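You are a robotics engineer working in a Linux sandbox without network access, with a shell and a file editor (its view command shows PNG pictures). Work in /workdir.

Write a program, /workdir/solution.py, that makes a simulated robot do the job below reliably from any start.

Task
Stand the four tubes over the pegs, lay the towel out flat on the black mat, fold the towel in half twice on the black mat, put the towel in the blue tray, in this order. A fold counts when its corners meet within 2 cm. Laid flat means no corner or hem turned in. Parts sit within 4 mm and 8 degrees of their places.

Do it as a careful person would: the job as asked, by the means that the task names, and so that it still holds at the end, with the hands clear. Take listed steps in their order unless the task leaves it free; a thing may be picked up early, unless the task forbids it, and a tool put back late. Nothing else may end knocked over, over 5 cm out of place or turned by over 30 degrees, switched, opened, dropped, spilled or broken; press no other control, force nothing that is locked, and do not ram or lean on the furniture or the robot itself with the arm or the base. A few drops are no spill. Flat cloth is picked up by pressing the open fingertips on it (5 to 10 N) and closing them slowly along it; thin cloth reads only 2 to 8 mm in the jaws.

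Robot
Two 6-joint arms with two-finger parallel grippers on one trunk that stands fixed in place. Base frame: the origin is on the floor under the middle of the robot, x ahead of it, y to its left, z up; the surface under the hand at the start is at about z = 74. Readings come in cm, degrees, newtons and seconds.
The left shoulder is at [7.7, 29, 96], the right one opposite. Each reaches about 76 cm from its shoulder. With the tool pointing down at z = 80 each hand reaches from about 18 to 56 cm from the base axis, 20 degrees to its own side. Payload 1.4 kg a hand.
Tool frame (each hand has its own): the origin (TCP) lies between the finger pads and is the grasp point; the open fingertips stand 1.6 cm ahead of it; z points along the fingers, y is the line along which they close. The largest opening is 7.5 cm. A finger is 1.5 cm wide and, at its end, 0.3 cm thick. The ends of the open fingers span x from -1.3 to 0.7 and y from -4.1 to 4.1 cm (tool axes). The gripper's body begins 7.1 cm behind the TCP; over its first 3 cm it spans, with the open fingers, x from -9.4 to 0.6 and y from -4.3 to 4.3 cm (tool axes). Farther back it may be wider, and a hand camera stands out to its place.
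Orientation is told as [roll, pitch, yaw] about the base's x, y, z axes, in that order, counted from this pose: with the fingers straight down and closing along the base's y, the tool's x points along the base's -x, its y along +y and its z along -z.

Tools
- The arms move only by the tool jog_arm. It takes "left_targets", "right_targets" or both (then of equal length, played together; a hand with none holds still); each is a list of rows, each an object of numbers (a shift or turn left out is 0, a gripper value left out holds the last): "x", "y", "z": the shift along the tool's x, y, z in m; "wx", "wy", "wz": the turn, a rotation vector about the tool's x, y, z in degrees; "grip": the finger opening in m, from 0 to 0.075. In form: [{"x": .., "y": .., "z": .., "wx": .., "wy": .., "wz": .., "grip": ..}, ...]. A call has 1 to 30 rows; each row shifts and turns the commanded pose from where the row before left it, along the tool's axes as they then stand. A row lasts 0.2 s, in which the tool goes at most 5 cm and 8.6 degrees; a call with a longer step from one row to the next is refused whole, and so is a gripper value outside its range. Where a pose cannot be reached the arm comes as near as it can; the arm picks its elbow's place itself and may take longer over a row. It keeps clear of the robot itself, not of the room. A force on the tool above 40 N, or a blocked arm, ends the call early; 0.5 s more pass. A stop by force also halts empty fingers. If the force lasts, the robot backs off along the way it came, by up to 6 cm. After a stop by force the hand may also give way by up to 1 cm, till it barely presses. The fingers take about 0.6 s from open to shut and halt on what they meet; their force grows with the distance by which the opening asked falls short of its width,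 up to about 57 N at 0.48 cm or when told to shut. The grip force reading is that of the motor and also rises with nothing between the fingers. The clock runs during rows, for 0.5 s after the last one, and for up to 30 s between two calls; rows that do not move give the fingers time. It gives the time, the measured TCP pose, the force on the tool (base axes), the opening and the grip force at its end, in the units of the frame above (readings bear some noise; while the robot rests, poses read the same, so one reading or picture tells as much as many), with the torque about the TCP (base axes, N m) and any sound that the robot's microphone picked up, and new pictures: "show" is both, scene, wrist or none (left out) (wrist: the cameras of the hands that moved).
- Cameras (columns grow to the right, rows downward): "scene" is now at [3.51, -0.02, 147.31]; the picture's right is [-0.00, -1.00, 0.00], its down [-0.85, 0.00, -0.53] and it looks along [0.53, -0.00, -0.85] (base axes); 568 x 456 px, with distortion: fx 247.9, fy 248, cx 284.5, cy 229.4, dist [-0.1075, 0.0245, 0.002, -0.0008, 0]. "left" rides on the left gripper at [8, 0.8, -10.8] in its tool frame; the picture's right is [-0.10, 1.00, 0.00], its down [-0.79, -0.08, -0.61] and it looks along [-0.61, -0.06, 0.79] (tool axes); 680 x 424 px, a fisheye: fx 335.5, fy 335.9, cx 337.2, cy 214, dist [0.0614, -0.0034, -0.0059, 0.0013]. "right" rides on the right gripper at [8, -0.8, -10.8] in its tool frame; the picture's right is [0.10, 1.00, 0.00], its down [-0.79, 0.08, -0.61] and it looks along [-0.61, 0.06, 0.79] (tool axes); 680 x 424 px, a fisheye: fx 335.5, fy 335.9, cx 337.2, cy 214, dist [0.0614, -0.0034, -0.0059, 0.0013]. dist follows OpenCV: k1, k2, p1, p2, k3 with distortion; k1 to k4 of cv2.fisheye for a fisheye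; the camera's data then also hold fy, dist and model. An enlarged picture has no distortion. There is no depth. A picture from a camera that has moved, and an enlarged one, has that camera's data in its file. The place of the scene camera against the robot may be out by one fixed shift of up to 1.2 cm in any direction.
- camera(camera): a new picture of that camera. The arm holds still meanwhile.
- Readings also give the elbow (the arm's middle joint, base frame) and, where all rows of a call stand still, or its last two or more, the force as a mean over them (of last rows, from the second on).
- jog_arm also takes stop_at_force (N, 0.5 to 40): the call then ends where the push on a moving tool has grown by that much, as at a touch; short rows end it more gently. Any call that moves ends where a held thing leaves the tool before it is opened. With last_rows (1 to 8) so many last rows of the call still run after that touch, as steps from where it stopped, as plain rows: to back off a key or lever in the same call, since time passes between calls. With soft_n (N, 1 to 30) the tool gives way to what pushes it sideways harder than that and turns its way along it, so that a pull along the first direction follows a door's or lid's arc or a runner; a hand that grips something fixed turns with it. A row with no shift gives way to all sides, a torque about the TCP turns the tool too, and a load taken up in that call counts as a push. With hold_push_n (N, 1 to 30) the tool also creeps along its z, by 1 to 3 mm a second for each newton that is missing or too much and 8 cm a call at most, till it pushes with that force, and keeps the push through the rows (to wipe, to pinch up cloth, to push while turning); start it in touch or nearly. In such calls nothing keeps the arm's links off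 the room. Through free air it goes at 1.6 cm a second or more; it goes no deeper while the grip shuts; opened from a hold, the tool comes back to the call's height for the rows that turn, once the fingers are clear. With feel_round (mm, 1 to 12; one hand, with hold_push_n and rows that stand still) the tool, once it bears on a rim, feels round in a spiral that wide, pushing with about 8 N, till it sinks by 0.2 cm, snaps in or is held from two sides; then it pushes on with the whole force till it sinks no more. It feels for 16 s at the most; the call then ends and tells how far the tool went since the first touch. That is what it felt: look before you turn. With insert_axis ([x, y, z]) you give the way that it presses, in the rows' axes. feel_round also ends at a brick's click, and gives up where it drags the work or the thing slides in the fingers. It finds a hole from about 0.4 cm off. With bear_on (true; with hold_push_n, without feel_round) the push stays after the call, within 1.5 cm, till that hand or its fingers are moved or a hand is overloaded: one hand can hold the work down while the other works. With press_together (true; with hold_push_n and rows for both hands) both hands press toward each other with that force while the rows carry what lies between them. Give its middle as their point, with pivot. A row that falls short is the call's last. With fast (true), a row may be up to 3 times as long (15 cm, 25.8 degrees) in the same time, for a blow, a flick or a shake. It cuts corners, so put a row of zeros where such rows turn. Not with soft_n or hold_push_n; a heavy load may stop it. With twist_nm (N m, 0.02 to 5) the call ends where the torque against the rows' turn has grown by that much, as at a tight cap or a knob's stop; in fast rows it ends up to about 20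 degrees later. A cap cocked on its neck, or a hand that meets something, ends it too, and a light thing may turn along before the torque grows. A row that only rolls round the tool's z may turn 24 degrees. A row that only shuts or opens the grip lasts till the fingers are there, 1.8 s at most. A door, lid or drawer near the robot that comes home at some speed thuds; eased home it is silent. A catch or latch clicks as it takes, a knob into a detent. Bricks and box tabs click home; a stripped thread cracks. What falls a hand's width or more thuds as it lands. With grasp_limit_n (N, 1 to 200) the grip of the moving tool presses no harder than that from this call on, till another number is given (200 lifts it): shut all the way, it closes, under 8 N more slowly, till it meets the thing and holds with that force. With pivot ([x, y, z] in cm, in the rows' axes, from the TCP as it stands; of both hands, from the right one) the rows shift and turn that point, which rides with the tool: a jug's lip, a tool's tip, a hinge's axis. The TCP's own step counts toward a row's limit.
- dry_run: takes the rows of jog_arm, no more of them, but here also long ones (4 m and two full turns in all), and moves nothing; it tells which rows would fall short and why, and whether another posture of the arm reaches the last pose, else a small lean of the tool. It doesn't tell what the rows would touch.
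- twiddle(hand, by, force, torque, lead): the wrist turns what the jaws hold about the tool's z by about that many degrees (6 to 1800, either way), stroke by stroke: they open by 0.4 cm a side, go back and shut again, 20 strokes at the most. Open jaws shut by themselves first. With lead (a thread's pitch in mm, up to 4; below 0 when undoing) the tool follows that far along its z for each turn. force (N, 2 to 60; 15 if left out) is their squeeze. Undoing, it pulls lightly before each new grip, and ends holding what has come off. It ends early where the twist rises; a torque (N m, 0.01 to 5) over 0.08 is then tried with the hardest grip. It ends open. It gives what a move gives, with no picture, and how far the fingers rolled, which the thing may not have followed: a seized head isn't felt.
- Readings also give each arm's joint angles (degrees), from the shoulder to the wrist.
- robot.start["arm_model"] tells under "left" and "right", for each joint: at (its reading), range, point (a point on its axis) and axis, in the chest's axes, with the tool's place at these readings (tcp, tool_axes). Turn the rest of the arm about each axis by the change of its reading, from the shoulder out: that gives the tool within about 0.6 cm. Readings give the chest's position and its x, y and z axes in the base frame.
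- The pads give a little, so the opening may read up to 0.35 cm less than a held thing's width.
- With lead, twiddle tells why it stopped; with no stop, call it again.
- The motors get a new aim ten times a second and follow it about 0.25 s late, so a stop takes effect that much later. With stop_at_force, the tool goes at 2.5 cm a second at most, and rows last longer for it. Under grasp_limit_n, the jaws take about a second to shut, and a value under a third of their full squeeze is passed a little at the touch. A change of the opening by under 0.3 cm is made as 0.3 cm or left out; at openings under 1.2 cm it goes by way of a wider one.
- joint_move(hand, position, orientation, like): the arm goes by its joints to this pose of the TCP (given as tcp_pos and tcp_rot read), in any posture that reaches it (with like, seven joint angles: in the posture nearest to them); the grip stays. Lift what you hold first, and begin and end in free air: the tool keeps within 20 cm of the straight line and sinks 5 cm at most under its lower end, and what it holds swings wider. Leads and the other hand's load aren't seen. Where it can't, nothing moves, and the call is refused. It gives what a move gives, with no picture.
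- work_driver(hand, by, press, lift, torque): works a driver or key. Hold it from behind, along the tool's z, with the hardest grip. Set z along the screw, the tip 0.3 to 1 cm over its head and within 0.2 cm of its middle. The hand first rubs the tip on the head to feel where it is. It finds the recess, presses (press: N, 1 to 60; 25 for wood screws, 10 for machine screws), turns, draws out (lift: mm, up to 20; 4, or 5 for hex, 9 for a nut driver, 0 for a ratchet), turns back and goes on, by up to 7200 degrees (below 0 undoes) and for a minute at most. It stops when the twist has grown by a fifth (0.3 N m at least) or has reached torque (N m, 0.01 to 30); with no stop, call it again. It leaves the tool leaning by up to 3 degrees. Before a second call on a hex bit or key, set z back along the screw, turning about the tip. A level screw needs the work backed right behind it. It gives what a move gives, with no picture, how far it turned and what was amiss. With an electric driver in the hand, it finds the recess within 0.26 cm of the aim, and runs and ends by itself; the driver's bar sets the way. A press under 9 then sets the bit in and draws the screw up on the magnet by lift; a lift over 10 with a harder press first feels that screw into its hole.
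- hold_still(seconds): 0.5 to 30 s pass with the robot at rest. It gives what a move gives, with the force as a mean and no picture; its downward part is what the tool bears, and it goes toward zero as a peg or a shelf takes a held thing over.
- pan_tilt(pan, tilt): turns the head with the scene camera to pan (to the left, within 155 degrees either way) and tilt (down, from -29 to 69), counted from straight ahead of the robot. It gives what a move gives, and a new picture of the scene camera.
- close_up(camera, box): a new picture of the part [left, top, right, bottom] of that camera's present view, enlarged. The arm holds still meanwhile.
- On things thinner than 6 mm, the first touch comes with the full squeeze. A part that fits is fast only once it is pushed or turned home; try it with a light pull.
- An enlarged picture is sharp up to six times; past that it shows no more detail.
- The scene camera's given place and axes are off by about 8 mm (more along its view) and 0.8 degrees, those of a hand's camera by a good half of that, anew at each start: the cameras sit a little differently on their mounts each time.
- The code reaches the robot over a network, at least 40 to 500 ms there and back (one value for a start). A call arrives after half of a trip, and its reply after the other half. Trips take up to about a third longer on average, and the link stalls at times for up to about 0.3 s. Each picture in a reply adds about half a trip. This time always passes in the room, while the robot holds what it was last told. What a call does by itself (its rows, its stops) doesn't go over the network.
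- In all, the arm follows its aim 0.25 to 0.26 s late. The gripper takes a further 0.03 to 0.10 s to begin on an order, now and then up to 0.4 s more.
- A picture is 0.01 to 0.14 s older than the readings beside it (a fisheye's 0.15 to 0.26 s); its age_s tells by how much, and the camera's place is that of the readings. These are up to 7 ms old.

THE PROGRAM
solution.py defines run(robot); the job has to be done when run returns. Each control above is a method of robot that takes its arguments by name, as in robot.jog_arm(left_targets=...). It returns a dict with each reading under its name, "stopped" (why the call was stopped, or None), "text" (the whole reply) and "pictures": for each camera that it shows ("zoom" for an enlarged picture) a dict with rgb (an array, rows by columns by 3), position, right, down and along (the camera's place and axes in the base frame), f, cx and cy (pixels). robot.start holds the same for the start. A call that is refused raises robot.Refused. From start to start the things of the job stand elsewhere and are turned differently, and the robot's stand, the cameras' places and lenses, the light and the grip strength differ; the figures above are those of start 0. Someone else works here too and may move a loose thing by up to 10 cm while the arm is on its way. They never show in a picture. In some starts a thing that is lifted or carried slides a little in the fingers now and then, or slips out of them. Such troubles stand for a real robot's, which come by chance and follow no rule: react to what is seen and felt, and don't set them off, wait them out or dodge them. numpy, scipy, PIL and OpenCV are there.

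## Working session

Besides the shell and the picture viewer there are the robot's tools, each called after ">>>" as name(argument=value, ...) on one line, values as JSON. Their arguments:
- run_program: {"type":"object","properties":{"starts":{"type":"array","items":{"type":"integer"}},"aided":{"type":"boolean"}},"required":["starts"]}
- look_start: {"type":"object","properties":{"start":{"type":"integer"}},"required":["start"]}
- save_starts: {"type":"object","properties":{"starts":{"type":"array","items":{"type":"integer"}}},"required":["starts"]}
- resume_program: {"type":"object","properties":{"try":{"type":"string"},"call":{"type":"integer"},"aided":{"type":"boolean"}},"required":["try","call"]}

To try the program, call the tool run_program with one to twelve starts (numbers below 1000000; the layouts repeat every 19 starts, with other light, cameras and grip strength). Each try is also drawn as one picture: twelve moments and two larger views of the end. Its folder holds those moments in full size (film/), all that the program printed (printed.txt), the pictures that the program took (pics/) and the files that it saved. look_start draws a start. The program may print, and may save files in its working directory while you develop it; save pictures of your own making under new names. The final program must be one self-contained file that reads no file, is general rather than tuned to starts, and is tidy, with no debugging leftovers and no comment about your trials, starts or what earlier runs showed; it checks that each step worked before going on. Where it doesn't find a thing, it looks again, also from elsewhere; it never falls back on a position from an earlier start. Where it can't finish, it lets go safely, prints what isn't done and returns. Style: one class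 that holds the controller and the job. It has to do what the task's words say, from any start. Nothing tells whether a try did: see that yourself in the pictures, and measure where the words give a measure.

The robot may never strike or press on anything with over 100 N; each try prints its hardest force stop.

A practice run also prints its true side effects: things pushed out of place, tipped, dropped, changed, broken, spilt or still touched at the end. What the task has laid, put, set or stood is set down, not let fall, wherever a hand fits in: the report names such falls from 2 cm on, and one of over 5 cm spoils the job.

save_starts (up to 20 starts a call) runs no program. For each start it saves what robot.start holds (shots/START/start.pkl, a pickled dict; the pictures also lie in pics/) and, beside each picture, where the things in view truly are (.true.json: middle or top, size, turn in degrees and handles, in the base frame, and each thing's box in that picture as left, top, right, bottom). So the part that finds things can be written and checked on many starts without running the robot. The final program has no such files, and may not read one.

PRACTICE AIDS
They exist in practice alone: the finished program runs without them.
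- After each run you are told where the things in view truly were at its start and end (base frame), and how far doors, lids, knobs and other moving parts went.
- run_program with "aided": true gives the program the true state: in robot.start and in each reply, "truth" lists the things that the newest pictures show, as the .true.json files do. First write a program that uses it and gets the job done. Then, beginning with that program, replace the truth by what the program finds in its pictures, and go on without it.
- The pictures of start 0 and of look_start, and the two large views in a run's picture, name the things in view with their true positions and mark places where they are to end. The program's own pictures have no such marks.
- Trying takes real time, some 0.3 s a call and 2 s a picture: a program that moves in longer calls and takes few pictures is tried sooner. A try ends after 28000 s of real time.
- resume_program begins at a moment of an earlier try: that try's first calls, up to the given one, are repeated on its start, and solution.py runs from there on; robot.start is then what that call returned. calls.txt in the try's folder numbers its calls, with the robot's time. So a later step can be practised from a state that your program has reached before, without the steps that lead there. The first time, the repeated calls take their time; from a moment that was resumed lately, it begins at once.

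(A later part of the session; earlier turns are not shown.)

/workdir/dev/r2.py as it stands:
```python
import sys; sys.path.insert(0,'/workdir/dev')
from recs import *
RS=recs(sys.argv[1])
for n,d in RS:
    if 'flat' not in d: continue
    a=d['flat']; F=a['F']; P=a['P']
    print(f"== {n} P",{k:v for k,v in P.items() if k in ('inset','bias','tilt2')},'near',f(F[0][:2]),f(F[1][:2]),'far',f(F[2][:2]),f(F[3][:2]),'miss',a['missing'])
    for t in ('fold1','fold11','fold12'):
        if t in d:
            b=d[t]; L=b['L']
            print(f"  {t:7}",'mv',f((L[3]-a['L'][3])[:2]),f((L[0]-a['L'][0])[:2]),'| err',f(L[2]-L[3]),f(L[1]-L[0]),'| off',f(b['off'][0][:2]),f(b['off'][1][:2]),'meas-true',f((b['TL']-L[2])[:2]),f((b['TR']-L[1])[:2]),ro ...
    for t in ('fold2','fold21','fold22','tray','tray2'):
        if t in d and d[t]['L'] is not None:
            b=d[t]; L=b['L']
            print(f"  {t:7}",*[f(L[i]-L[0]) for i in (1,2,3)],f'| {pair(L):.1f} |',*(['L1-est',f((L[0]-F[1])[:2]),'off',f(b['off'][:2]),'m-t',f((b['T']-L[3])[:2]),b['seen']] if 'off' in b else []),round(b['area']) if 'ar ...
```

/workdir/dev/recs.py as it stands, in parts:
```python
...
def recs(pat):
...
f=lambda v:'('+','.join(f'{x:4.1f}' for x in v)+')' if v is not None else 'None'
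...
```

```bash
cd /workdir; for f in e47 e48 e49 e50 e51 f3; do echo "--- $f"; cat dev/$f.py | cut -c1-260; done; echo; sed -n '/def fold_second/,/return True/p' dev/src_132/i_fold.py; grep -n "def params" dev/bench*.py | cut -c1-300
```

```text
--- e47
SRC=132; HAND2='right'
def main(j):
    begin(j); self=j; h=HAND2; left,right=j.towel['corners'][:2]; P=dict(a=6.4,deep=3.5,extra=2.9,tilt2=55,way=((0.07, 0.08, 0.15), (0.17, 0.14, 0.6), (0.33, 0.17, 1), (0.8, 0.13, 1), (0.95, 0.07, 1), (1, 0.05, 1))); j.log('P',P)
    j.obstacles=[]
    along = self.unit(right - left); away=(self.parked('left')[0]+[0,4,10],self.parked('left')[1]); self.sweep({'left':away})
    holds = {h: self.hold(h, left + P["a"] * np.cross(UP, along), along, P['deep'], 0.8, 3, offs=[0], other=away)}; j.log('P',holds[h]['room'],holds[h]['frame'].round(2).tolist())
    self.gather(holds); stage(j,'gather')
    start = np.r_[self.tip(h)[:2], MAT_Z]
    self.lift(holds, 0.8)
    end = right + (start - left) - ((start - left) @ along + P["extra"]) * along - 0.15 * AHEAD
    for k in range(3):
        self.fold_over(holds, {h: (start, end)}, P['way'][2*k:2*k+2], P["tilt2"]); stage(j,f'peel{k}',wrist=k==2); j.log('P z',j.pose(h)[1][:,2])
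    self.settle(h); self.grip({h:1.5}); stage(j,'open')
    p,F=self.aim(h); t=self.tip(h)
    self.lead_tips({h:[(t+4.5*along+0.3*UP,F),(t+7*along+4*UP,F)]},step=1.5); stage(j,'release',right+[5,6,0],wrist=True)
    self.park(h); stage(j,'end',right+[5,6,0])
--- e48
SRC=132; HAND2='left'
def main(j):
    begin(j); self=j; h=HAND2; left,right=j.towel['corners'][:2]; P=dict(a=6.6,open=7.0,force=10); j.log('P',P)
    j.obstacles=[]
    along = self.unit(right - left); mid=(left+right)/2+P['a']*np.cross(UP,along)+0.5*along
    holds = {h: self.hold(h, mid, along, P['open']/2, P['open']/2, 0, offs=[0])}; holds[h]['tip'][2]=MAT_Z+0.2; j.log('P',holds[h]['room'],holds[h]['frame'].round(2).tolist())
    self.pinch(holds,P['force']); stage(j,'pinch',wrist=True)
    start = np.r_[self.tip(h)[:2], MAT_Z]; F=holds[h]['frame']
    self.lead_tips({h:[(start+7*UP,F)]},step=1.5); stage(j,'lift7',wrist=True)
    self.lead_tips({h:[(start+19.5*UP,F)]},step=1.5); stage(j,'lift19',wrist=True)
    self.lead_tips({h:[(start+z*UP-y*along,F) for y,z in ((-6,19),(-6,18),(-3,16),(2,11),(5,6),(6.5,1.8))]},step=1.5); stage(j,'down',right+[5,12,0])
    self.release(h); self.park(h); stage(j,'end',right+[5,12,0])
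--- e49
SRC=132; HAND2='left'
V={137:dict(a=8,deep=3.5,extra=3.4),138:dict(a=6.4,deep=2.3,extra=2.3),139:dict(a=6.4,deep=5.2,extra=5.0),140:dict(a=9.5,deep=3.5,extra=3.4)}
def main(j):
    begin(j); self=j; left,right=j.towel['corners'][:2]; P=V[j.run_no]; j.log('P',P)
    along = self.unit(right - left); away=np.cross(UP, along); at=right+[5,6,0]
    holds = {"left": self.hold("left", left + P["a"] * away, along, P['deep'], 0.8, 3, offs=[0])}
    self.gather(holds)
    start = np.r_[self.tip("left")[:2], MAT_Z]
    self.lift(holds, 0.8); j.log('P w',j.now['left_width'])
    end = right + (start - left) - ((start - left) @ along + P["extra"]) * along - 0.15 * AHEAD
    self.fold_over(holds, {"left": (start, end)}, PEEL, 0)
    self.release("left"); self.park('left'); stage(j,'release',at)
    self.smooth({"left": (right + P['a']*away - 5.5 * along + 0.4 * UP, along)}, 7.4, 4, 7); self.park('left'); stage(j,'mid',at)
    out=self.unit(2*along-away)
    self.smooth({"left": (right - 4.8*out + 0.5 * UP, out)}, 6.0, 3.5, 5)
    self.park("left"); stage(j,'corner',at)
--- e50
SRC=141; HAND2='left'
def main(j):
    begin(j); self=j; left,right=j.towel['corners'][:2]; at=right+[5,6,0]
    along = self.unit(right - left); away=np.cross(UP, along); stage(j,'before',left+[3,-3,0])
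    holds = {"left": self.hold("left", left + 6.4 * away, along, 3.5, 0.8, 3, offs=[0])}
    self.gather(holds); stage(j,'gather',wrist=True)
    start = np.r_[self.tip("left")[:2], MAT_Z]
    self.lift(holds, 0.8)
    end = right + (start - left) @ away * away - 3.4 * along - 0.15 * AHEAD
    for k in range(6):
        self.fold_over(holds, {"left": (start, end)}, PEEL[k:k+1], 0); stage(j,f'peel{k}')
    self.release("left"); self.park('left'); stage(j,'release',at)
--- e51
SRC=141; HAND2='left'
def slide(self, holds, ways, openings, force, push):
        self.press(holds, force); H=holds['left']; B=np.c_[self.unit(ways['left']*[1,1,0]),np.cross(UP,self.unit(ways['left']*[1,1,0])),UP]; t0=H['tip']; tr=[(self.tip('left')-t0)@B]
        along = {hand: self.unit(way * [1, 1, 0]) for hand, way in ways.items()}
        tips = {hand: hold["tip"] + (self.tip(hand) - hold["tip"]) @ along[hand] * along[hand] for hand, hold in holds.items()}
        pushes = dict.fromkeys(holds, push)
        for opening in openings:
            tips = {hand: tip + ways[hand] / len(openings) for hand, tip in tips.items()}
            paths = {hand: [self.joints_for(hand, self.at_tip(tips[hand], hold["frame"]))] for hand, hold in holds.items()}
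            forces = {hand: pushes[hand] * along[hand] - force * UP for hand in holds}
            try:
                self.follow(paths, dict.fromkeys(holds, opening), forces=forces)
            except Blocked:
                self.follow(paths, dict.fromkeys(holds, opening), forces=forces)
            for hand in holds:
                pushes[hand] = np.clip(pushes[hand] + 3 * (tips[hand] - self.tip(hand)) @ along[hand], -force, 2 * force)
            tr.append((self.tip('left')-tips['left'])@B)
        a=self.tip('left')
        self.follow({hand: [self.joints_for(hand, self.at_tip(self.tip(hand), hold["frame"]))] for hand, hold in holds.items()})
        self.log('P slide',*map(fm,tr),'relax',fm((self.tip('left')-a)@B),round(pushes['left'],1))
Dev.slide=slide
HIGH=((0.07, 0.08, 0), (0.17, 0.12, 0.1), (0.33, 0.14, 0.4), (0.85, 0.14, 1), (1.0, 0.12, 1), (1, 0, 1))
def fold2(self,way,extra=3.4,side=0.15):
    left,right=self.towel['corners'][:2]; along = self.unit(right - left); away=np.cross(UP, along)
    holds = {"left": self.hold("left", left + 6.4 * away, along, 3.5, 0.8, 3, offs=[0])}
    self.gather(holds); start = np.r_[self.tip("left")[:2], MAT_Z]; self.lift(holds, 0.8)
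    end = right + (start - left) @ away * away - extra * along - side * AHEAD
    self.fold_over(holds, {"left": (start, end)}, way, 0)
    self.release("left"); self.park('left'); stage(self,'release',right+[5,6,0]); return right,along,away
def est(j,target):
    plan=j.see_towel(MAT_Z+0.7); tip,seen=j.top_corner(plan,SIDES[[0,3]],j.towel['margins'][[0,2]]); j.log('P est',fm(tip-target),seen,'true',fm(layers(j)[3]-target)); return tip,plan
def main(j):
    begin(j); self=j; right,along,away=fold2(j,HIGH); at=right+[5,6,0]; est(j,right)
    self.smooth({"left": (right + 6.4 * away - 5.5 * along + 0.4 * UP, along)}, 7.4, 4, 7); self.park('left'); stage(j,'mid',at); est(j,right)
    out = self.unit(2 * along - away)
    self.smooth({"left": (right - 4.8 * out + 0.5 * UP, out)}, 6.0, 3.5, 5); self.park('left'); stage(j,'corner',at); tip,plan=est(j,right)
    for s in ([0,-1.2,0],[1,0,0]):
        self.drag({'left':(tip+[2.5,2.5,0.6],np.array(s,float))}); stage(j,'drag',at); tip,plan=est(j,right)
    tray=j.draw_into_tray(plan); j.look('left'); j.sweep({'left':(j.parked('left')[0]+[0,4,10],j.parked('left')[1])}); stage(j,'tray',tray[0])
    for s in ([0,-1.2,0],[-1,0,0]):
        self.drag({'left':(layers(j)[3]*[1,1,0]+[2.5,3,MAT_Z+0.7],np.array(s,float))}); j.sweep({'left':(j.parked('left')[0]+[0,4,10],j.parked('left')[1])}); stage(j,'drag',tray[0])
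--- f3
SRC=141; HAND2='left'
def slide(self, holds, ways, openings, force, push):
        self.press(holds, force); H=holds['left']; B=np.c_[self.unit(ways['left']*[1,1,0]),np.cross(UP,self.unit(ways['left']*[1,1,0])),UP]; t0=H['tip']; tr=[(self.tip('left')-t0)@B]
        along = {hand: self.unit(way * [1, 1, 0]) for hand, way in ways.items()}
        tips = {hand: hold["tip"] + (self.tip(hand) - hold["tip"]) @ along[hand] * along[hand] for hand, hold in holds.items()}
        pushes = dict.fromkeys(holds, push)
        for opening in openings:
            tips = {hand: tip + ways[hand] / len(openings) for hand, tip in tips.items()}
            paths = {hand: [self.joints_for(hand, self.at_tip(tips[hand], hold["frame"]))] for hand, hold in holds.items()}
            forces = {hand: pushes[hand] * along[hand] - force * UP for hand in holds}
            try:
                self.follow(paths, dict.fromkeys(holds, opening), forces=forces)
            except Blocked:
                self.follow(paths, dict.fromkeys(holds, opening), forces=forces)
            for hand in holds:
                pushes[hand] = np.clip(pushes[hand] + 3 * (tips[hand] - self.tip(hand)) @ along[hand], -force, 2 * force)
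            tr.append((self.tip('left')-tips['left'])@B)
        a=self.tip('left')
        self.follow({hand: [self.joints_for(hand, self.at_tip(self.tip(hand), hold["frame"]))] for hand, hold in holds.items()})
        self.log('P slide',*map(fm,tr),'relax',fm((self.tip('left')-a)@B),round(pushes['left'],1))
Dev.slide=slide
HIGH=((0.07, 0.08, 0), (0.17, 0.12, 0.1), (0.33, 0.14, 0.4), (0.85, 0.14, 1), (1.0, 0.12, 1), (1, 0, 1))
def fold2(self,way,extra=3.4,side=0.15):
    left,right=self.towel['corners'][:2]; along = self.unit(right - left); away=np.cross(UP, along)
    holds = {"left": self.hold("left", left + 6.4 * away, along, 3.5, 0.8, 3, offs=[0])}
    self.gather(holds); start = np.r_[self.tip("left")[:2], MAT_Z]; self.lift(holds, 0.8)
    end = right + (start - left) @ away * away - extra * along - side * AHEAD
    self.fold_over(holds, {"left": (start, end)}, way, 0)
    self.release("left"); self.park('left'); stage(self,'release',right+[5,6,0]); return right,along,away
def est(j,target):
    plan=j.see_towel(MAT_Z+0.7); tip,seen=j.top_corner(plan,SIDES[[0,3]],j.towel['margins'][[0,2]]); j.log('P est',fm(tip-target),seen,'true',fm(layers(j)[3]-target)); return tip,plan

    def fold_second(self, left, right):
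        """Fold the left end onto the right one, given the near corners of both."""
        along = self.unit(right - left)
        holds = {"left": self.hold("left", left + self.P["a"] * np.cross(UP, along), along, 3.5, 0.8, 3, offs=[0])}
        self.gather(holds)
        start = np.r_[self.tip("left")[:2], MAT_Z]
        if not self.lift(holds, 0.8):
            self.let_go({"left": -along}, low=0.8)
            return False
        end = right + (start - left) - ((start - left) @ along + self.P["extra"]) * along - 0.15 * AHEAD
        self.fold_over(holds, {"left": (start, end)}, PEEL, self.P["tilt2"])
        self.release("left")
        self.smooth({"left": (end - 4.3 * along + 0.4 * UP, along)}, 7.4, 5, 7)
        self.pat({"left": (end + self.P["extra"] * along, along)})
        self.pat({"left": (right + 1.0 * np.cross(UP, along), along)})
        self.park("left")
        return True
dev/bench2.py:45:def params(n): return dict(bias=(-0.3,0.1)[n%2],short=(2.1,2.9),targets=(-0.7,0.4),extra=3.4)
dev/bench3.py:65:def params(n): return dict(bias=0.1,short=(2.1,2.9),targets=(-0.7,0.4),extra=(3.5,4.0)[n%2],strokes=(1,2)[n//2%2],dip=(19,25)[(n+n//2)%2],across=(6.4,7.2)[n//4%2])
```

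```bash
cd /workdir; for r in $(ls runs | grep -E '^(13[3-9]|140|14[2-6])_'); do echo "== $r"; grep -h " ST \|VAR" runs/$r/log.txt | cut -d']' -f2- | cut -c1-170; done | head -150
```

```text
== 133_start141
 ST before   L1 ( 0.2, 0.4, 0.7) (-0.0,-1.3,-0.4) ( 0.9,32.0,-0.4) ( 1.5,33.0,-0.6) 3-4 (-0.6,-1.0, 0.2) tip-4 (-10.4,12.3,20.2) w 1.0 pair 34.3
 ST gather   L1 ( 0.2, 0.4, 0.7) (-0.0,-1.2,-0.3) ( 2.1,31.5, 2.7) ( 2.2,32.4,-0.6) 3-4 (-0.1,-0.9, 3.3) tip-4 ( 5.5,-2.4,-0.0) w 0.27 pair 33.7
 ST lift     L1 ( 0.2, 0.4, 0.6) (-0.1,-1.1,-0.1) ( 2.1,31.1, 3.7) ( 2.3,32.5, 0.0) 3-4 (-0.2,-1.4, 3.7) tip-4 ( 5.5,-2.5, 0.4) w 0.27 pair 33.7
 ST peel0    L1 ( 0.1, 0.3, 0.6) (-0.0,-1.0,-0.1) ( 3.1,28.8, 4.8) ( 3.2,29.2, 3.3) 3-4 (-0.1,-0.4, 1.5) tip-4 ( 4.3,-3.7,-0.6) w 0.27 pair 30.5
 ST peel1    L1 ( 0.1, 0.3, 0.5) (-0.0,-1.0,-0.1) ( 2.0,11.5, 5.7) ( 2.1,12.0, 3.5) 3-4 (-0.1,-0.5, 2.2) tip-4 ( 4.3,-3.6,-0.2) w 0.27 pair 13.9
 ST peel2    L1 ( 0.2, 0.3, 0.7) (-0.0,-1.3,-0.3) ( 1.1, 4.1, 4.0) ( 1.2, 5.3, 0.1) 3-4 (-0.1,-1.2, 3.9) tip-4 ( 5.1,-2.3, 0.7) w 0.27 pair 7.0
 ST release  L1 ( 0.2, 0.3, 0.6) (-0.0,-1.4,-0.2) ( 0.5,-1.0, 0.9) ( 0.8, 0.3, 1.7) 3-4 (-0.3,-1.3,-0.8) tip-4 ( 5.4, 2.8, 3.9) w 2.97 pair 2.7
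 ST smooth   L1 ( 0.2, 0.3, 0.6) (-0.1,-1.4,-0.2) ( 0.7,-0.8, 0.9) ( 0.7, 0.4, 1.3) 3-4 (-0.0,-1.2,-0.4) tip-4 ( 5.0, 4.2, 3.6) w 7.44 pair 2.5
 ST end      L1 ( 0.2, 0.3, 0.6) (-0.0,-1.4,-0.1) ( 0.6,-0.8, 0.6) (-0.1, 0.9, 0.8) 3-4 ( 0.7,-1.7,-0.2) tip-4 (-8.5,44.3,18.9) w 0.94 pair 2.5
== 134_start141
== 135_start141
 ST gather   L1 ( 0.2, 0.4, 0.7) (-0.0,-1.1,-0.3) ( 1.3,31.6, 1.5) ( 2.1,32.0, 0.1) 3-4 (-0.8,-0.4, 1.4) tip-4 ( 5.6,-2.1, 0.1) w 0.32 pair 33.2
 ST peel0    L1 ( 0.2, 0.4, 0.6) (-0.0,-1.1,-0.2) ( 0.9,26.4, 5.4) ( 1.9,27.8, 3.9) 3-4 (-1.0,-1.4, 1.5) tip-4 ( 5.5,-2.6,-1.0) w 0.32 pair 29.2
 ST peel1    L1 ( 0.2, 0.3, 0.6) (-0.1,-1.1,-0.2) (-0.6, 8.1, 5.9) ( 0.5,10.1, 5.3) 3-4 (-1.1,-2.0, 0.6) tip-4 ( 5.7,-2.3,-2.5) w 0.32 pair 12.5
 ST peel2    L1 ( 0.2, 0.3, 0.7) (-0.0,-1.4,-0.5) (-0.4, 3.1, 4.6) ( 1.1, 5.2, 3.8) 3-4 (-1.5,-2.1, 0.8) tip-4 ( 4.8,-3.0,-3.3) w 0.32 pair 8.0
 ST open     L1 ( 0.2, 0.3, 0.7) (-0.0,-1.4,-0.5) (-0.2, 2.9, 4.4) ( 1.0, 4.6, 3.9) 3-4 (-1.2,-1.7, 0.5) tip-4 ( 5.1,-2.3,-3.3) w 1.51 pair 7.5
 ST release  L1 ( 0.2, 0.3, 0.6) (-0.0,-1.4,-0.4) (-1.5, 0.7, 0.8) (-0.6, 1.5, 2.0) 3-4 (-0.9,-0.8,-1.2) tip-4 ( 6.3,-6.1, 2.8) w 1.51 pair 3.8
 ST end      L1 ( 0.2, 0.3, 0.6) (-0.0,-1.4,-0.4) (-1.5, 0.7, 0.8) (-0.6, 1.5, 2.0) 3-4 (-0.9,-0.8,-1.2) tip-4 (-9.5,-20.3,17.9) w 1.51 pair 3.8
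== 136_start141
 ST pinch    L1 ( 0.8, 0.7, 1.0) (-0.1, 1.1,-0.4) ( 0.2,28.9,-0.9) ( 1.1,32.7,-0.9) 3-4 (-0.9,-3.8, 0.0) tip-4 ( 5.5,-17.5,-0.0) w 0.3 pair 32.7
 ST lift7    L1 ( 1.0, 0.8, 1.1) (-1.0, 3.3,-0.9) (-0.0,26.7,-1.0) ( 1.2,32.3,-1.0) 3-4 (-1.2,-5.6, 0.0) tip-4 ( 5.1,-16.8, 6.8) w 0.21 pair 32.3
 ST lift19   L1 (13.2,12.0, 0.9) (-10.3, 1.8, 3.3) (-9.1, 5.1, 3.7) (-2.9, 9.0,-0.8) 3-4 (-6.2,-3.9, 4.5) tip-4 (-3.2,-4.7,19.3) w 0.21 pair 11.1
 ST down     L1 (13.3, 6.5, 0.1) (-11.2, 5.5, 0.0) (-9.8,10.2, 0.3) (-2.0, 8.0, 0.0) 3-4 (-7.8, 2.2, 0.3) tip-4 (-3.4, 7.7, 1.6) w 0.21 pair 14.1
 ST end      L1 (13.2, 6.5, 0.1) (-11.2, 5.5, 0.0) (-9.7,10.2, 0.3) (-1.9, 8.0, 0.0) 3-4 (-7.8, 2.2, 0.3) tip-4 (-20.6,31.4,20.5) w 3.01 pair 14.1
== 137_start141
 ST release  L1 ( 0.4, 0.5, 0.8) ( 0.1,-1.3,-0.5) ( 0.1,-0.0, 1.3) ( 4.1, 4.9, 3.7) 3-4 (-4.0,-4.9,-2.4) tip-4 (-13.6,40.0,15.8) w 3.0 pair 8.5
 ST mid      L1 ( 0.4, 0.5, 0.7) ( 0.1,-1.3,-0.4) (-0.0,-0.2, 0.8) ( 3.4, 4.2, 4.1) 3-4 (-3.4,-4.4,-3.3) tip-4 (-12.8,40.7,15.4) w 7.41 pair 7.8
 ST corner   L1 ( 0.4, 0.4, 0.7) ( 0.1,-1.1,-0.3) (-0.1, 0.4, 0.6) ( 4.3, 5.7, 3.4) 3-4 (-4.4,-5.3,-2.8) tip-4 (-14.0,39.3,15.9) w 5.98 pair 8.8
== 138_start141
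== 139_start141
 ST release  L1 ( 0.2, 0.3, 0.6) (-0.1,-1.1,-0.1) ( 1.3,-0.1, 1.3) ( 1.1, 1.0, 1.7) 3-4 ( 0.2,-1.1,-0.4) tip-4 (-10.6,44.3,18.0) w 3.03 pair 3.0
 ST mid      L1 ( 0.2, 0.3, 0.6) (-0.1,-1.1,-0.1) ( 1.3, 0.1, 0.8) ( 1.0, 1.1, 1.0) 3-4 ( 0.3,-1.0,-0.2) tip-4 (-10.3,44.0,18.7) w 7.42 pair 2.7
 ST corner   L1 ( 0.2, 0.3, 0.7) (-0.1,-1.2,-0.1) ( 1.1, 0.1, 0.6) ( 0.6, 1.3, 0.8) 3-4 ( 0.5,-1.2,-0.2) tip-4 (-10.1,43.8,18.8) w 5.98 pair 2.7
== 140_start141
 ST release  L1 ( 0.3, 0.4, 0.8) ( 0.1,-1.6,-0.5) ( 3.0, 1.8,-0.1) ( 0.0, 1.3, 0.9) 3-4 ( 3.0, 0.5,-1.0) tip-4 (-9.8,44.1,18.6) w 2.98 pair 4.5
 ST mid      L1 ( 0.3, 0.4, 0.8) ( 0.1,-1.6,-0.5) ( 3.0, 1.8,-0.3) ( 0.4, 1.4, 0.8) 3-4 ( 2.6, 0.4,-1.1) tip-4 (-10.0,43.6,18.8) w 7.4 pair 4.5
 ST corner   L1 ( 0.3, 0.4, 0.7) ( 0.2,-1.7,-0.5) ( 3.1, 2.3,-0.3) ( 0.1, 2.0, 0.2) 3-4 ( 3.0, 0.3,-0.5) tip-4 (-9.6,43.0,19.6) w 6.03 pair 4.9
== 142_start1
== 143_start3
== 144_start144
 ST before   L1 ( 0.0, 0.0, 0.7) ( 0.4, 0.6, 0.1) ( 0.7,32.5, 0.8) ( 1.1,33.6,-0.3) 3-4 (-0.4,-1.1, 1.1) tip-4 (-12.8,11.0,20.1) w 0.53 pair 33.6
 ST gather   L1 ( 0.0, 0.0, 0.7) ( 0.4, 0.6, 0.1) ( 1.6,32.3, 1.2) ( 2.1,33.4,-0.1) 3-4 (-0.5,-1.1, 1.3) tip-4 ( 5.4,-3.3,-0.5) w 0.34 pair 33.5
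 ST peel0    L1 ( 0.0, 0.0, 0.7) ( 0.4, 0.6, 0.1) ( 1.4,30.7, 3.2) ( 2.8,32.1, 2.6) 3-4 (-1.4,-1.4, 0.6) tip-4 ( 4.5,-3.9,-1.3) w 0.34 pair 32.3
 ST peel1    L1 ( 0.0, 0.0, 0.7) ( 0.4, 0.6, 0.1) ( 1.0,26.7, 5.2) ( 4.3,29.9, 3.5) 3-4 (-3.3,-3.2, 1.7) tip-4 ( 3.0,-4.3,-1.0) w 0.34 pair 30.4
 ST peel2    L1 ( 0.0, 0.0, 0.7) ( 0.4, 0.6, 0.1) ( 0.7,19.9, 5.2) ( 2.7,25.0, 3.8) 3-4 (-2.0,-5.1, 1.4) tip-4 ( 4.4,-3.8,-0.7) w 0.34 pair 25.4
 ST peel3    L1 ( 0.0, 0.0, 0.6) ( 0.4, 0.4, 0.2) ( 1.4, 5.4, 4.1) ( 1.8,12.0, 3.4) 3-4 (-0.4,-6.6, 0.7) tip-4 ( 4.8,-3.5,-0.4) w 0.34 pair 12.6
 ST peel4    L1 ( 0.0, 0.0, 0.6) ( 0.6,-0.6, 0.0) ( 1.0, 1.7, 0.0) ( 1.1, 7.6, 0.7) 3-4 (-0.1,-5.9,-0.7) tip-4 ( 5.2,-3.0,-0.1) w 0.34 pair 8.2
 ST peel5    L1 ( 0.0, 0.0, 0.6) ( 0.6,-0.6, 0.1) ( 1.6,-0.5, 0.8) ( 1.6, 6.1, 0.4) 3-4 ( 0.0,-6.6, 0.4) tip-4 ( 4.9,-3.1, 0.7) w 0.34 pair 6.8
 ST release  L1 ( 0.0,-0.1, 0.4) ( 0.6,-0.5, 0.1) ( 1.0,-0.6, 0.0) ( 1.0, 0.2, 2.6) 3-4 ( 0.0,-0.8,-2.6) tip-4 (-12.5,44.7,17.2) w 3.02 pair 2.8
== 145_start144
 ST release  L1 ( 0.0,-0.1, 0.4) ( 0.5,-0.1, 0.0) ( 1.4,-1.0,-0.2) ( 0.8,-0.1, 2.7) 3-4 ( 0.6,-0.9,-2.9) tip-4 (-12.1,44.8,17.2) w 3.02 pair 3.1
 ST mid      L1 ( 0.0,-0.1, 0.3) ( 0.5,-0.1, 0.0) ( 1.4,-0.9,-0.1) ( 0.9,-0.4, 2.1) 3-4 ( 0.5,-0.5,-2.2) tip-4 (-12.2,45.0,17.7) w 7.39 pair 2.3
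 ST corner   L1 ( 0.0,-0.1, 0.3) ( 0.5,-0.3, 0.1) ( 0.5,-0.9,-0.2) ( 0.0,-0.1, 1.0) 3-4 ( 0.5,-0.8,-1.2) tip-4 (-11.4,44.8,19.1) w 5.98 pair 1.5
 ST drag     L1 ( 0.0,-0.1, 0.2) ( 0.5,-0.3, 0.2) ( 0.4,-0.9,-0.1) ( 0.2,-0.8, 1.2) 3-4 ( 0.2,-0.1,-1.3) tip-4 (-11.5,45.4,19.0) w 0.61 pair 1.5
 ST drag     L1 ( 0.0,-0.1, 0.3) ( 0.5,-0.3, 0.1) ( 0.6,-0.9,-0.1) ( 0.9,-0.9, 1.1) 3-4 (-0.3,-0.0,-1.2) tip-4 (-12.1,45.6,18.9) w 0.61 pair 1.7
== 146_start144
 ST release  L1 ( 0.0,-0.1, 0.5) ( 0.6,-0.1, 0.1) ( 0.5,-1.1,-0.4) ( 0.9, 0.0, 2.9) 3-4 (-0.4,-1.1,-3.3) tip-4 (-12.4,44.7,16.9) w 3.02 pair 3.5
 ST corner   L1 ( 0.0,-0.1, 0.4) ( 0.5,-0.1, 0.1) ( 0.2,-1.2,-0.3) (-0.3,-0.0, 1.0) 3-4 ( 0.5,-1.2,-1.3) tip-4 (-11.1,44.9,18.9) w 6.01 pair 1.8
 ST lift     L1 ( 0.0,-0.1, 0.3) ( 0.6,-0.1, 0.2) ( 0.2,-1.2,-0.2) (-1.1, 0.4, 1.2) 3-4 ( 1.3,-1.6,-1.4) tip-4 ( 5.9,14.0, 0.6) w 0.25 pair 2.5
 ST down     L1 (-0.8, 7.1, 0.3) ( 0.5,-0.2, 0.1) ( 0.1,-1.3,-0.2) (-1.6, 0.8, 0.9) 3-4 ( 1.7,-2.1,-1.1) tip-4 (-9.5,37.1,19.1) w 2.96 pair 2.9
 ST lift     L1 (-0.8, 7.1, 0.3) ( 0.5,-0.2, 0.1) ( 0.2,-1.2,-0.2) (-1.6, 0.8, 0.9) 3-4 ( 1.8,-2.0,-1.1) tip-4 ( 8.5,14.1, 1.0) w 0.23 pair 2.9
 ST down     L1 (-0.7,13.9, 0.3) ( 0.5,-0.2, 0.1) ( 0.2,-1.2,-0.2) (-1.5, 0.8, 0.9) 3-4 ( 1.7,-2.0,-1.1) tip-4 (-9.4,30.3,19.2) w 3.02 pair 2.8
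 ST lift     L1 (-0.7,13.9, 0.4) ( 0.5,-0.2, 0.1) ( 0.0,-0.9,-0.3) (-2.6, 2.0,-0.3) 3-4 ( 2.6,-2.9, 0.0) tip-4 ( 6.6,13.1, 1.9) w 0.21 pair 3.9
 ST down     L1 (-2.0,21.1, 0.4) ( 0.5,-0.6, 0.1) (-0.1,-1.1,-0.3) (-3.1, 3.0,-0.3) 3-4 ( 3.0,-4.1, 0.0) tip-4 (-6.7,20.9,20.1) w 3.0 pair 5.1grep: runs/142_start1/log.txt: No such file or directory
grep: runs/143_start3/log.txt: No such file or directory
```

```bash
cd /workdir; tail -8 dev/bench.py | cut -c1-400; python3 dev/r2.py '130*,132*' 2>&1 | head -5; python3 - <<'EOF'
import sys; sys.path.insert(0,'dev')
from recs import *
for pat in ('130*','132*','141*'):
  for n,d in recs(pat):
    if 'fold2' in d and d['fold2']['L'] is not None:
        b=d['fold2']; L=b['L']; P=b['P']; print(pat,n,{k:P[k] for k in P if k in ('a','extra','tilt2')},*[f(L[i]-L[0]) for i in (1,2,3)])
EOF
grep -n "a=\|\"a\"\|'a'" dev/e4[0-3].py dev/lib2.py dev/p1.py | cut -c1-220 | head -20
```

```text
    j.tag='see'; folds(j,j.spread_towel(True))
def bench(j):
    j.P=params(j.no); j.round=0; j.calibrate(); j.true_scene(); j.save('cal')
    while j.now['t']<UNTIL:
        j.P=params(j.no+j.round*5)
        try: once(j)
        except Blocked: j.put_down()
        j.round+=1
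130* 120.0 {'a': 6.4, 'extra': 3.2, 'tilt2': 10} (-1.1, 0.1,-0.2) (-0.4,-0.1, 0.0) (-0.3, 1.1, 0.6)
130* 121.0 {'a': 6.4, 'extra': 3.2, 'tilt2': 0} (-0.2,-0.5, 1.2) ( 1.5,-1.2, 0.0) ( 2.4, 0.7, 0.9)
130* 122.0 {'a': 5.2, 'extra': 3.2, 'tilt2': 20} (-1.5,-0.2, 0.2) (10.9,18.3, 2.5) (-0.3, 1.3, 0.5)
130* 122.1 {'a': 5.2, 'extra': 3.2, 'tilt2': 0} (-0.4,-0.3, 0.3) ( 1.8,-1.1, 0.1) ( 0.4,-0.1, 0.6)
130* 122.2 {'a': 6.4, 'extra': 3.2, 'tilt2': 10} (-2.2, 2.3, 0.6) (-0.6,-0.5, 0.2) (-2.0, 3.3, 0.8)
130* 124.0 {'a': 6.4, 'extra': 3.2, 'tilt2': 0} (-4.5, 0.3, 0.5) (-1.7,-0.8, 0.4) (-0.8, 0.4, 1.0)
130* 124.1 {'a': 6.4, 'extra': 3.2, 'tilt2': 10} (-0.3,-0.6, 1.0) ( 1.6,-1.6, 0.7) ( 0.0, 0.0, 1.5)
130* 124.2 {'a': 5.2, 'extra': 3.2, 'tilt2': 20} (-3.5, 0.7, 0.0) (-1.0,-0.3,-0.4) (-1.4, 1.8, 0.6)
130* 125.0 {'a': 6.4, 'extra': 3.2, 'tilt2': 20} (-0.6,-1.0, 0.2) ( 1.2,-1.5, 1.3) ( 1.4,-0.7, 1.1)
130* 125.1 {'a': 5.2, 'extra': 3.2, 'tilt2': 0} (-1.7, 0.2, 0.0) (-0.7,-1.4, 0.4) (-1.2, 0.5, 0.9)
130* 126.0 {'a': 5.2, 'extra': 3.2, 'tilt2': 10} ( 0.4, 0.7, 0.9) ( 1.3,-2.5, 0.1) ( 0.9, 0.2, 1.0)
130* 128.0 {'a': 6.4, 'extra': 3.2, 'tilt2': 20} (-2.1,-0.1, 0.7) (-0.2, 0.1, 0.7) (-0.1, 2.0, 0.8)
130* 128.2 {'a': 5.2, 'extra': 3.2, 'tilt2': 10} ( 5.2, 1.0, 0.5) (-0.1,-0.5, 0.3) ( 1.3, 1.6, 2.5)
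130* 129.0 {'a': 6.4, 'extra': 3.2, 'tilt2': 10} (-2.3, 1.1, 0.6) ( 2.2,-1.7, 0.2) ( 0.3, 0.0, 0.0)
130* 129.1 {'a': 5.2, 'extra': 3.2, 'tilt2': 20} (-0.8, 0.9, 0.5) (-1.5, 1.2,-0.2) (-0.4, 3.7, 1.4)
130* 130.0 {'a': 5.2, 'extra': 3.2, 'tilt2': 0} (-1.4,-0.6, 0.2) ( 0.9,-1.0, 0.3) (-0.2, 0.7, 0.9)
130* 130.1 {'a': 5.2, 'extra': 3.2, 'tilt2': 10} (-1.0, 1.8, 0.4) ( 1.5,-1.5, 1.1) (-0.6, 2.7, 1.6)
130* 131.6 {'a': 6.4, 'extra': 3.2, 'tilt2': 20} ( 0.1,-0.3, 0.6) ( 1.7,-1.1,-0.5) ( 3.1,-0.1, 0.7)
132* 132.0 {'a': 6.4, 'extra': 3.2, 'tilt2': 7} ( 0.0,-1.0, 0.0) ( 0.0,-1.5, 0.6) (-0.6, 0.4, 1.2)
132* 132.1 {'a': 6.4, 'extra': 3.2, 'tilt2': 0} (-0.4,-1.5,-0.1) ( 0.1,-1.1, 0.6) ( 0.3,-0.7, 1.0)
132* 133.0 {'a': 6.4, 'extra': 3.2, 'tilt2': 7} (-0.3,-0.9, 0.2) ( 0.1,-0.4, 0.3) (-0.1, 0.3, 0.8)
132* 134.0 {'a': 5.2, 'extra': 3.2, 'tilt2': 7} (-0.8,-2.4, 0.3) (-0.7,-2.7, 1.3) (-0.8,-1.6, 1.4)
132* 135.0 {'a': 5.2, 'extra': 3.2, 'tilt2': 7} ( 0.3,-1.4,-0.1) (-0.1,-0.4, 0.3) ( 0.9, 1.0, 0.5)
132* 136.0 {'a': 6.4, 'extra': 3.2, 'tilt2': 0} ( 0.2,-0.4, 0.0) ( 5.6, 4.0, 0.1) ( 1.7,-0.3, 0.9)
132* 136.1 {'a': 6.4, 'extra': 3.2, 'tilt2': 7} ( 0.6,-0.9, 0.1) ( 1.8,-0.5, 0.5) ( 1.0,-0.8, 0.2)
132* 138.0 {'a': 5.2, 'extra': 3.2, 'tilt2': 0} ( 1.1,-1.2, 0.1) ( 0.1,-0.1, 0.2) ( 1.8, 0.9, 0.6)
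132* 139.0 {'a': 5.2, 'extra': 3.2, 'tilt2': 0} ( 0.0,-1.4, 0.6) (-0.9,-0.3, 0.9) (-1.0, 0.8, 0.4)
132* 140.0 {'a': 6.4, 'extra': 3.2, 'tilt2': 7} ( 0.2,-1.0,-0.2) ( 1.4, 0.7, 0.0) (-1.2, 1.1, 0.8)
132* 140.1 {'a': 6.4, 'extra': 3.2, 'tilt2': 0} ( 0.1,-1.6,-0.2) (-0.4,-0.3, 0.2) ( 1.3, 1.8, 1.4)
132* 141.0 {'a': 6.4, 'extra': 3.2, 'tilt2': 7} ( 0.2,-1.9,-0.4) ( 0.0, 0.6, 0.8) ( 0.7, 1.9, 0.8)
132* 141.1 {'a': 5.2, 'extra': 3.2, 'tilt2': 0} ( 0.2,-1.1,-0.2) (-1.2, 1.2, 1.4) (-0.9, 1.5, 1.3)
132* 142.0 {'a': 5.2, 'extra': 3.2, 'tilt2': 7} (-0.5,-1.8, 0.0) ( 0.3,-1.2, 1.0) (-0.4, 0.5, 1.0)
132* 143.0 {'a': 5.2, 'extra': 3.2, 'tilt2': 7} (-0.3,-1.2,-0.1) ( 0.1,-1.4, 0.0) (-1.4, 1.4, 1.3)
132* 143.1 {'a': 6.4, 'extra': 3.2, 'tilt2': 7} ( 0.4,-1.3,-0.2) (-0.6, 0.5,-0.3) (-0.5, 0.9, 0.4)
141* 144.0 {'extra': 3.4} ( 0.5,-0.2, 0.0) ( 2.5, 0.2,-0.1) (-0.4, 0.5, 0.3)
141* 144.1 {'extra': 3.4} ( 0.4,-1.1,-0.2) ( 0.8,-1.0,-0.2) ( 0.3,-0.6, 0.6)
141* 145.1 {'extra': 3.4} ( 0.1,-1.0, 0.0) ( 0.6, 0.7, 0.4) ( 0.8, 1.2, 1.0)
141* 146.0 {'extra': 3.4} ( 0.3,-1.1, 0.2) (-0.2,-0.6, 1.1) ( 1.9, 0.3, 0.8)
141* 146.1 {'extra': 3.4} (-0.3,-0.4, 0.5) (-0.3,-0.2, 0.6) ( 1.5, 0.7, 0.8)
141* 148.0 {'extra': 3.4} (-0.7,-0.4, 0.4) ( 0.8,-1.2, 0.7) ( 0.1, 1.5, 0.9)
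141* 149.1 {'extra': 3.4} (-0.3,-1.2, 0.4) ( 4.4, 2.0, 0.0) (-0.4, 1.1, 1.9)
141* 150.0 {'extra': 3.4} ( 0.3,-0.6, 0.2) (-0.1,-1.7, 0.4) (-0.2,-0.6, 1.1)
141* 151.0 {'extra': 3.4} ( 0.7, 0.2, 0.2) (-1.0,-1.0, 0.0) (-0.5, 1.4, 0.6)
141* 151.1 {'extra': 3.4} ( 0.0,-0.6, 0.2) (-0.3, 0.0, 0.2) ( 0.9, 0.4, 0.7)
141* 152.0 {'extra': 3.4} (-0.0,-1.0, 0.0) ( 0.4,-0.2, 0.1) (-0.1,-0.2, 0.5)
141* 153.0 {'extra': 3.4} (-0.3,-1.3, 0.0) ( 0.2,-1.1, 0.7) ( 0.1, 0.7, 0.7)
141* 153.1 {'extra': 3.4} (-0.1,-0.6, 0.2) ( 0.3, 0.3, 0.4) (-0.4, 2.2, 0.1)
141* 154.1 {'extra': 3.4} ( 0.8,-0.9,-0.1) (-0.2, 1.0,-0.3) (-0.7, 2.0, 0.2)
141* 155.0 {'extra': 3.4} (-0.1,-1.0, 0.1) (-0.3,-0.8, 0.2) ( 0.9, 0.5, 0.7)
dev/e40.py:16:    ra=j.room(h,j.at_tip(c+1.5*UP+d,A)); rb=j.room(h,j.at_tip(c2+1.5*UP,B))
dev/e40.py:25:    a=T(at(-out)); j.look(h,[170,40,510,260])
dev/e40.py:73:    ra=j.room(h,j.at_tip(c+0.6*UP+0.5*j.unit(ahead+along),A)); rb=j.room(h,j.at_tip(c2+1.3*UP+j.unit(ahead-along)*1.8,B))
dev/e40.py:82:    a=T(at(-out))
dev/e40.py:109:def fold2(j,h,start,end,a=3,deep=3.3,bulge=5,short=2.6,tilt=10,wipe=1.0,dip=2,pics=1):
dev/e40.py:121:    T=lambda h:((j.tip(h)-holds[h]['tip'])@np.c_[holds[h]['inward'],np.cross(UP,holds[h]['inward']),UP]).round(2); a={h:T(h) for h in holds}
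dev/e40.py:153:    j.glide({h:[p] for h,p in above(0).items()},step=0.7); j.follow({h:[j.goal[h]] for h in holds},press=force); a={h:j.tip(h)-H['tip'] for h,H in holds.items()}
dev/e40.py:159:def fold2b(j,start,end,ref,a=3,deep=3.8,out=0.8,dip=3,force=10,pin=15,where=17,bulge=5,short=3.6,tilt=20,wipe=1.0,h='right'):
dev/e40.py:170:def flip2(j,start,end,ref,a=2.2,deep=4.2,out=0.8,dip=4.5,force=10,where=27,bulge=5,extra=0.7,tilt=20,h='right',shape=FOLD):
dev/e40.py:184:    j.sweep({h:j.at_tip(spot+7*UP,F)},grip=1.0); j.move(h,j.at_tip(spot+2.5*UP,F),step=2.5); j.settle(h); j.move(h,j.at_tip(spot,F),step=0.7); j.follow({h:[j.goal[h]]},press=force); a=j.tip(h)-spot
dev/e40.py:190:    base,along,ahead=flip2(j,B[1],B[0],A,a=[2.2,2.2,1.3][k]); end=B[0]
dev/e41.py:16:    ra=j.room(h,j.at_tip(c+1.5*UP+d,A)); rb=j.room(h,j.at_tip(c2+1.5*UP,B))
dev/e41.py:25:    a=T(at(-out)); j.look(h,[170,40,510,260])
dev/e41.py:73:    ra=j.room(h,j.at_tip(c+0.6*UP+0.5*j.unit(ahead+along),A)); rb=j.room(h,j.at_tip(c2+1.3*UP+j.unit(ahead-along)*1.8,B))
dev/e41.py:82:    a=T(at(-out))
dev/e41.py:109:def fold2(j,h,start,end,a=3,deep=3.3,bulge=5,short=2.6,tilt=10,wipe=1.0,dip=2,pics=1):
dev/e41.py:121:    T=lambda h:((j.tip(h)-holds[h]['tip'])@np.c_[holds[h]['inward'],np.cross(UP,holds[h]['inward']),UP]).round(2); a={h:T(h) for h in holds}
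dev/e41.py:153:    j.glide({h:[p] for h,p in above(0).items()},step=0.7); j.follow({h:[j.goal[h]] for h in holds},press=force); a={h:j.tip(h)-H['tip'] for h,H in holds.items()}
dev/e41.py:159:def fold2b(j,start,end,ref,a=3,deep=3.8,out=0.8,dip=3,force=10,pin=15,where=17,bulge=5,short=3.6,tilt=20,wipe=1.0,h='right'):
dev/e41.py:170:def flip2(j,start,end,ref,a=2.2,deep=4.2,out=0.8,dip=4.5,force=10,where=27,bulge=5,extra=0.7,tilt=20,h='right',shape=FOLD):
```

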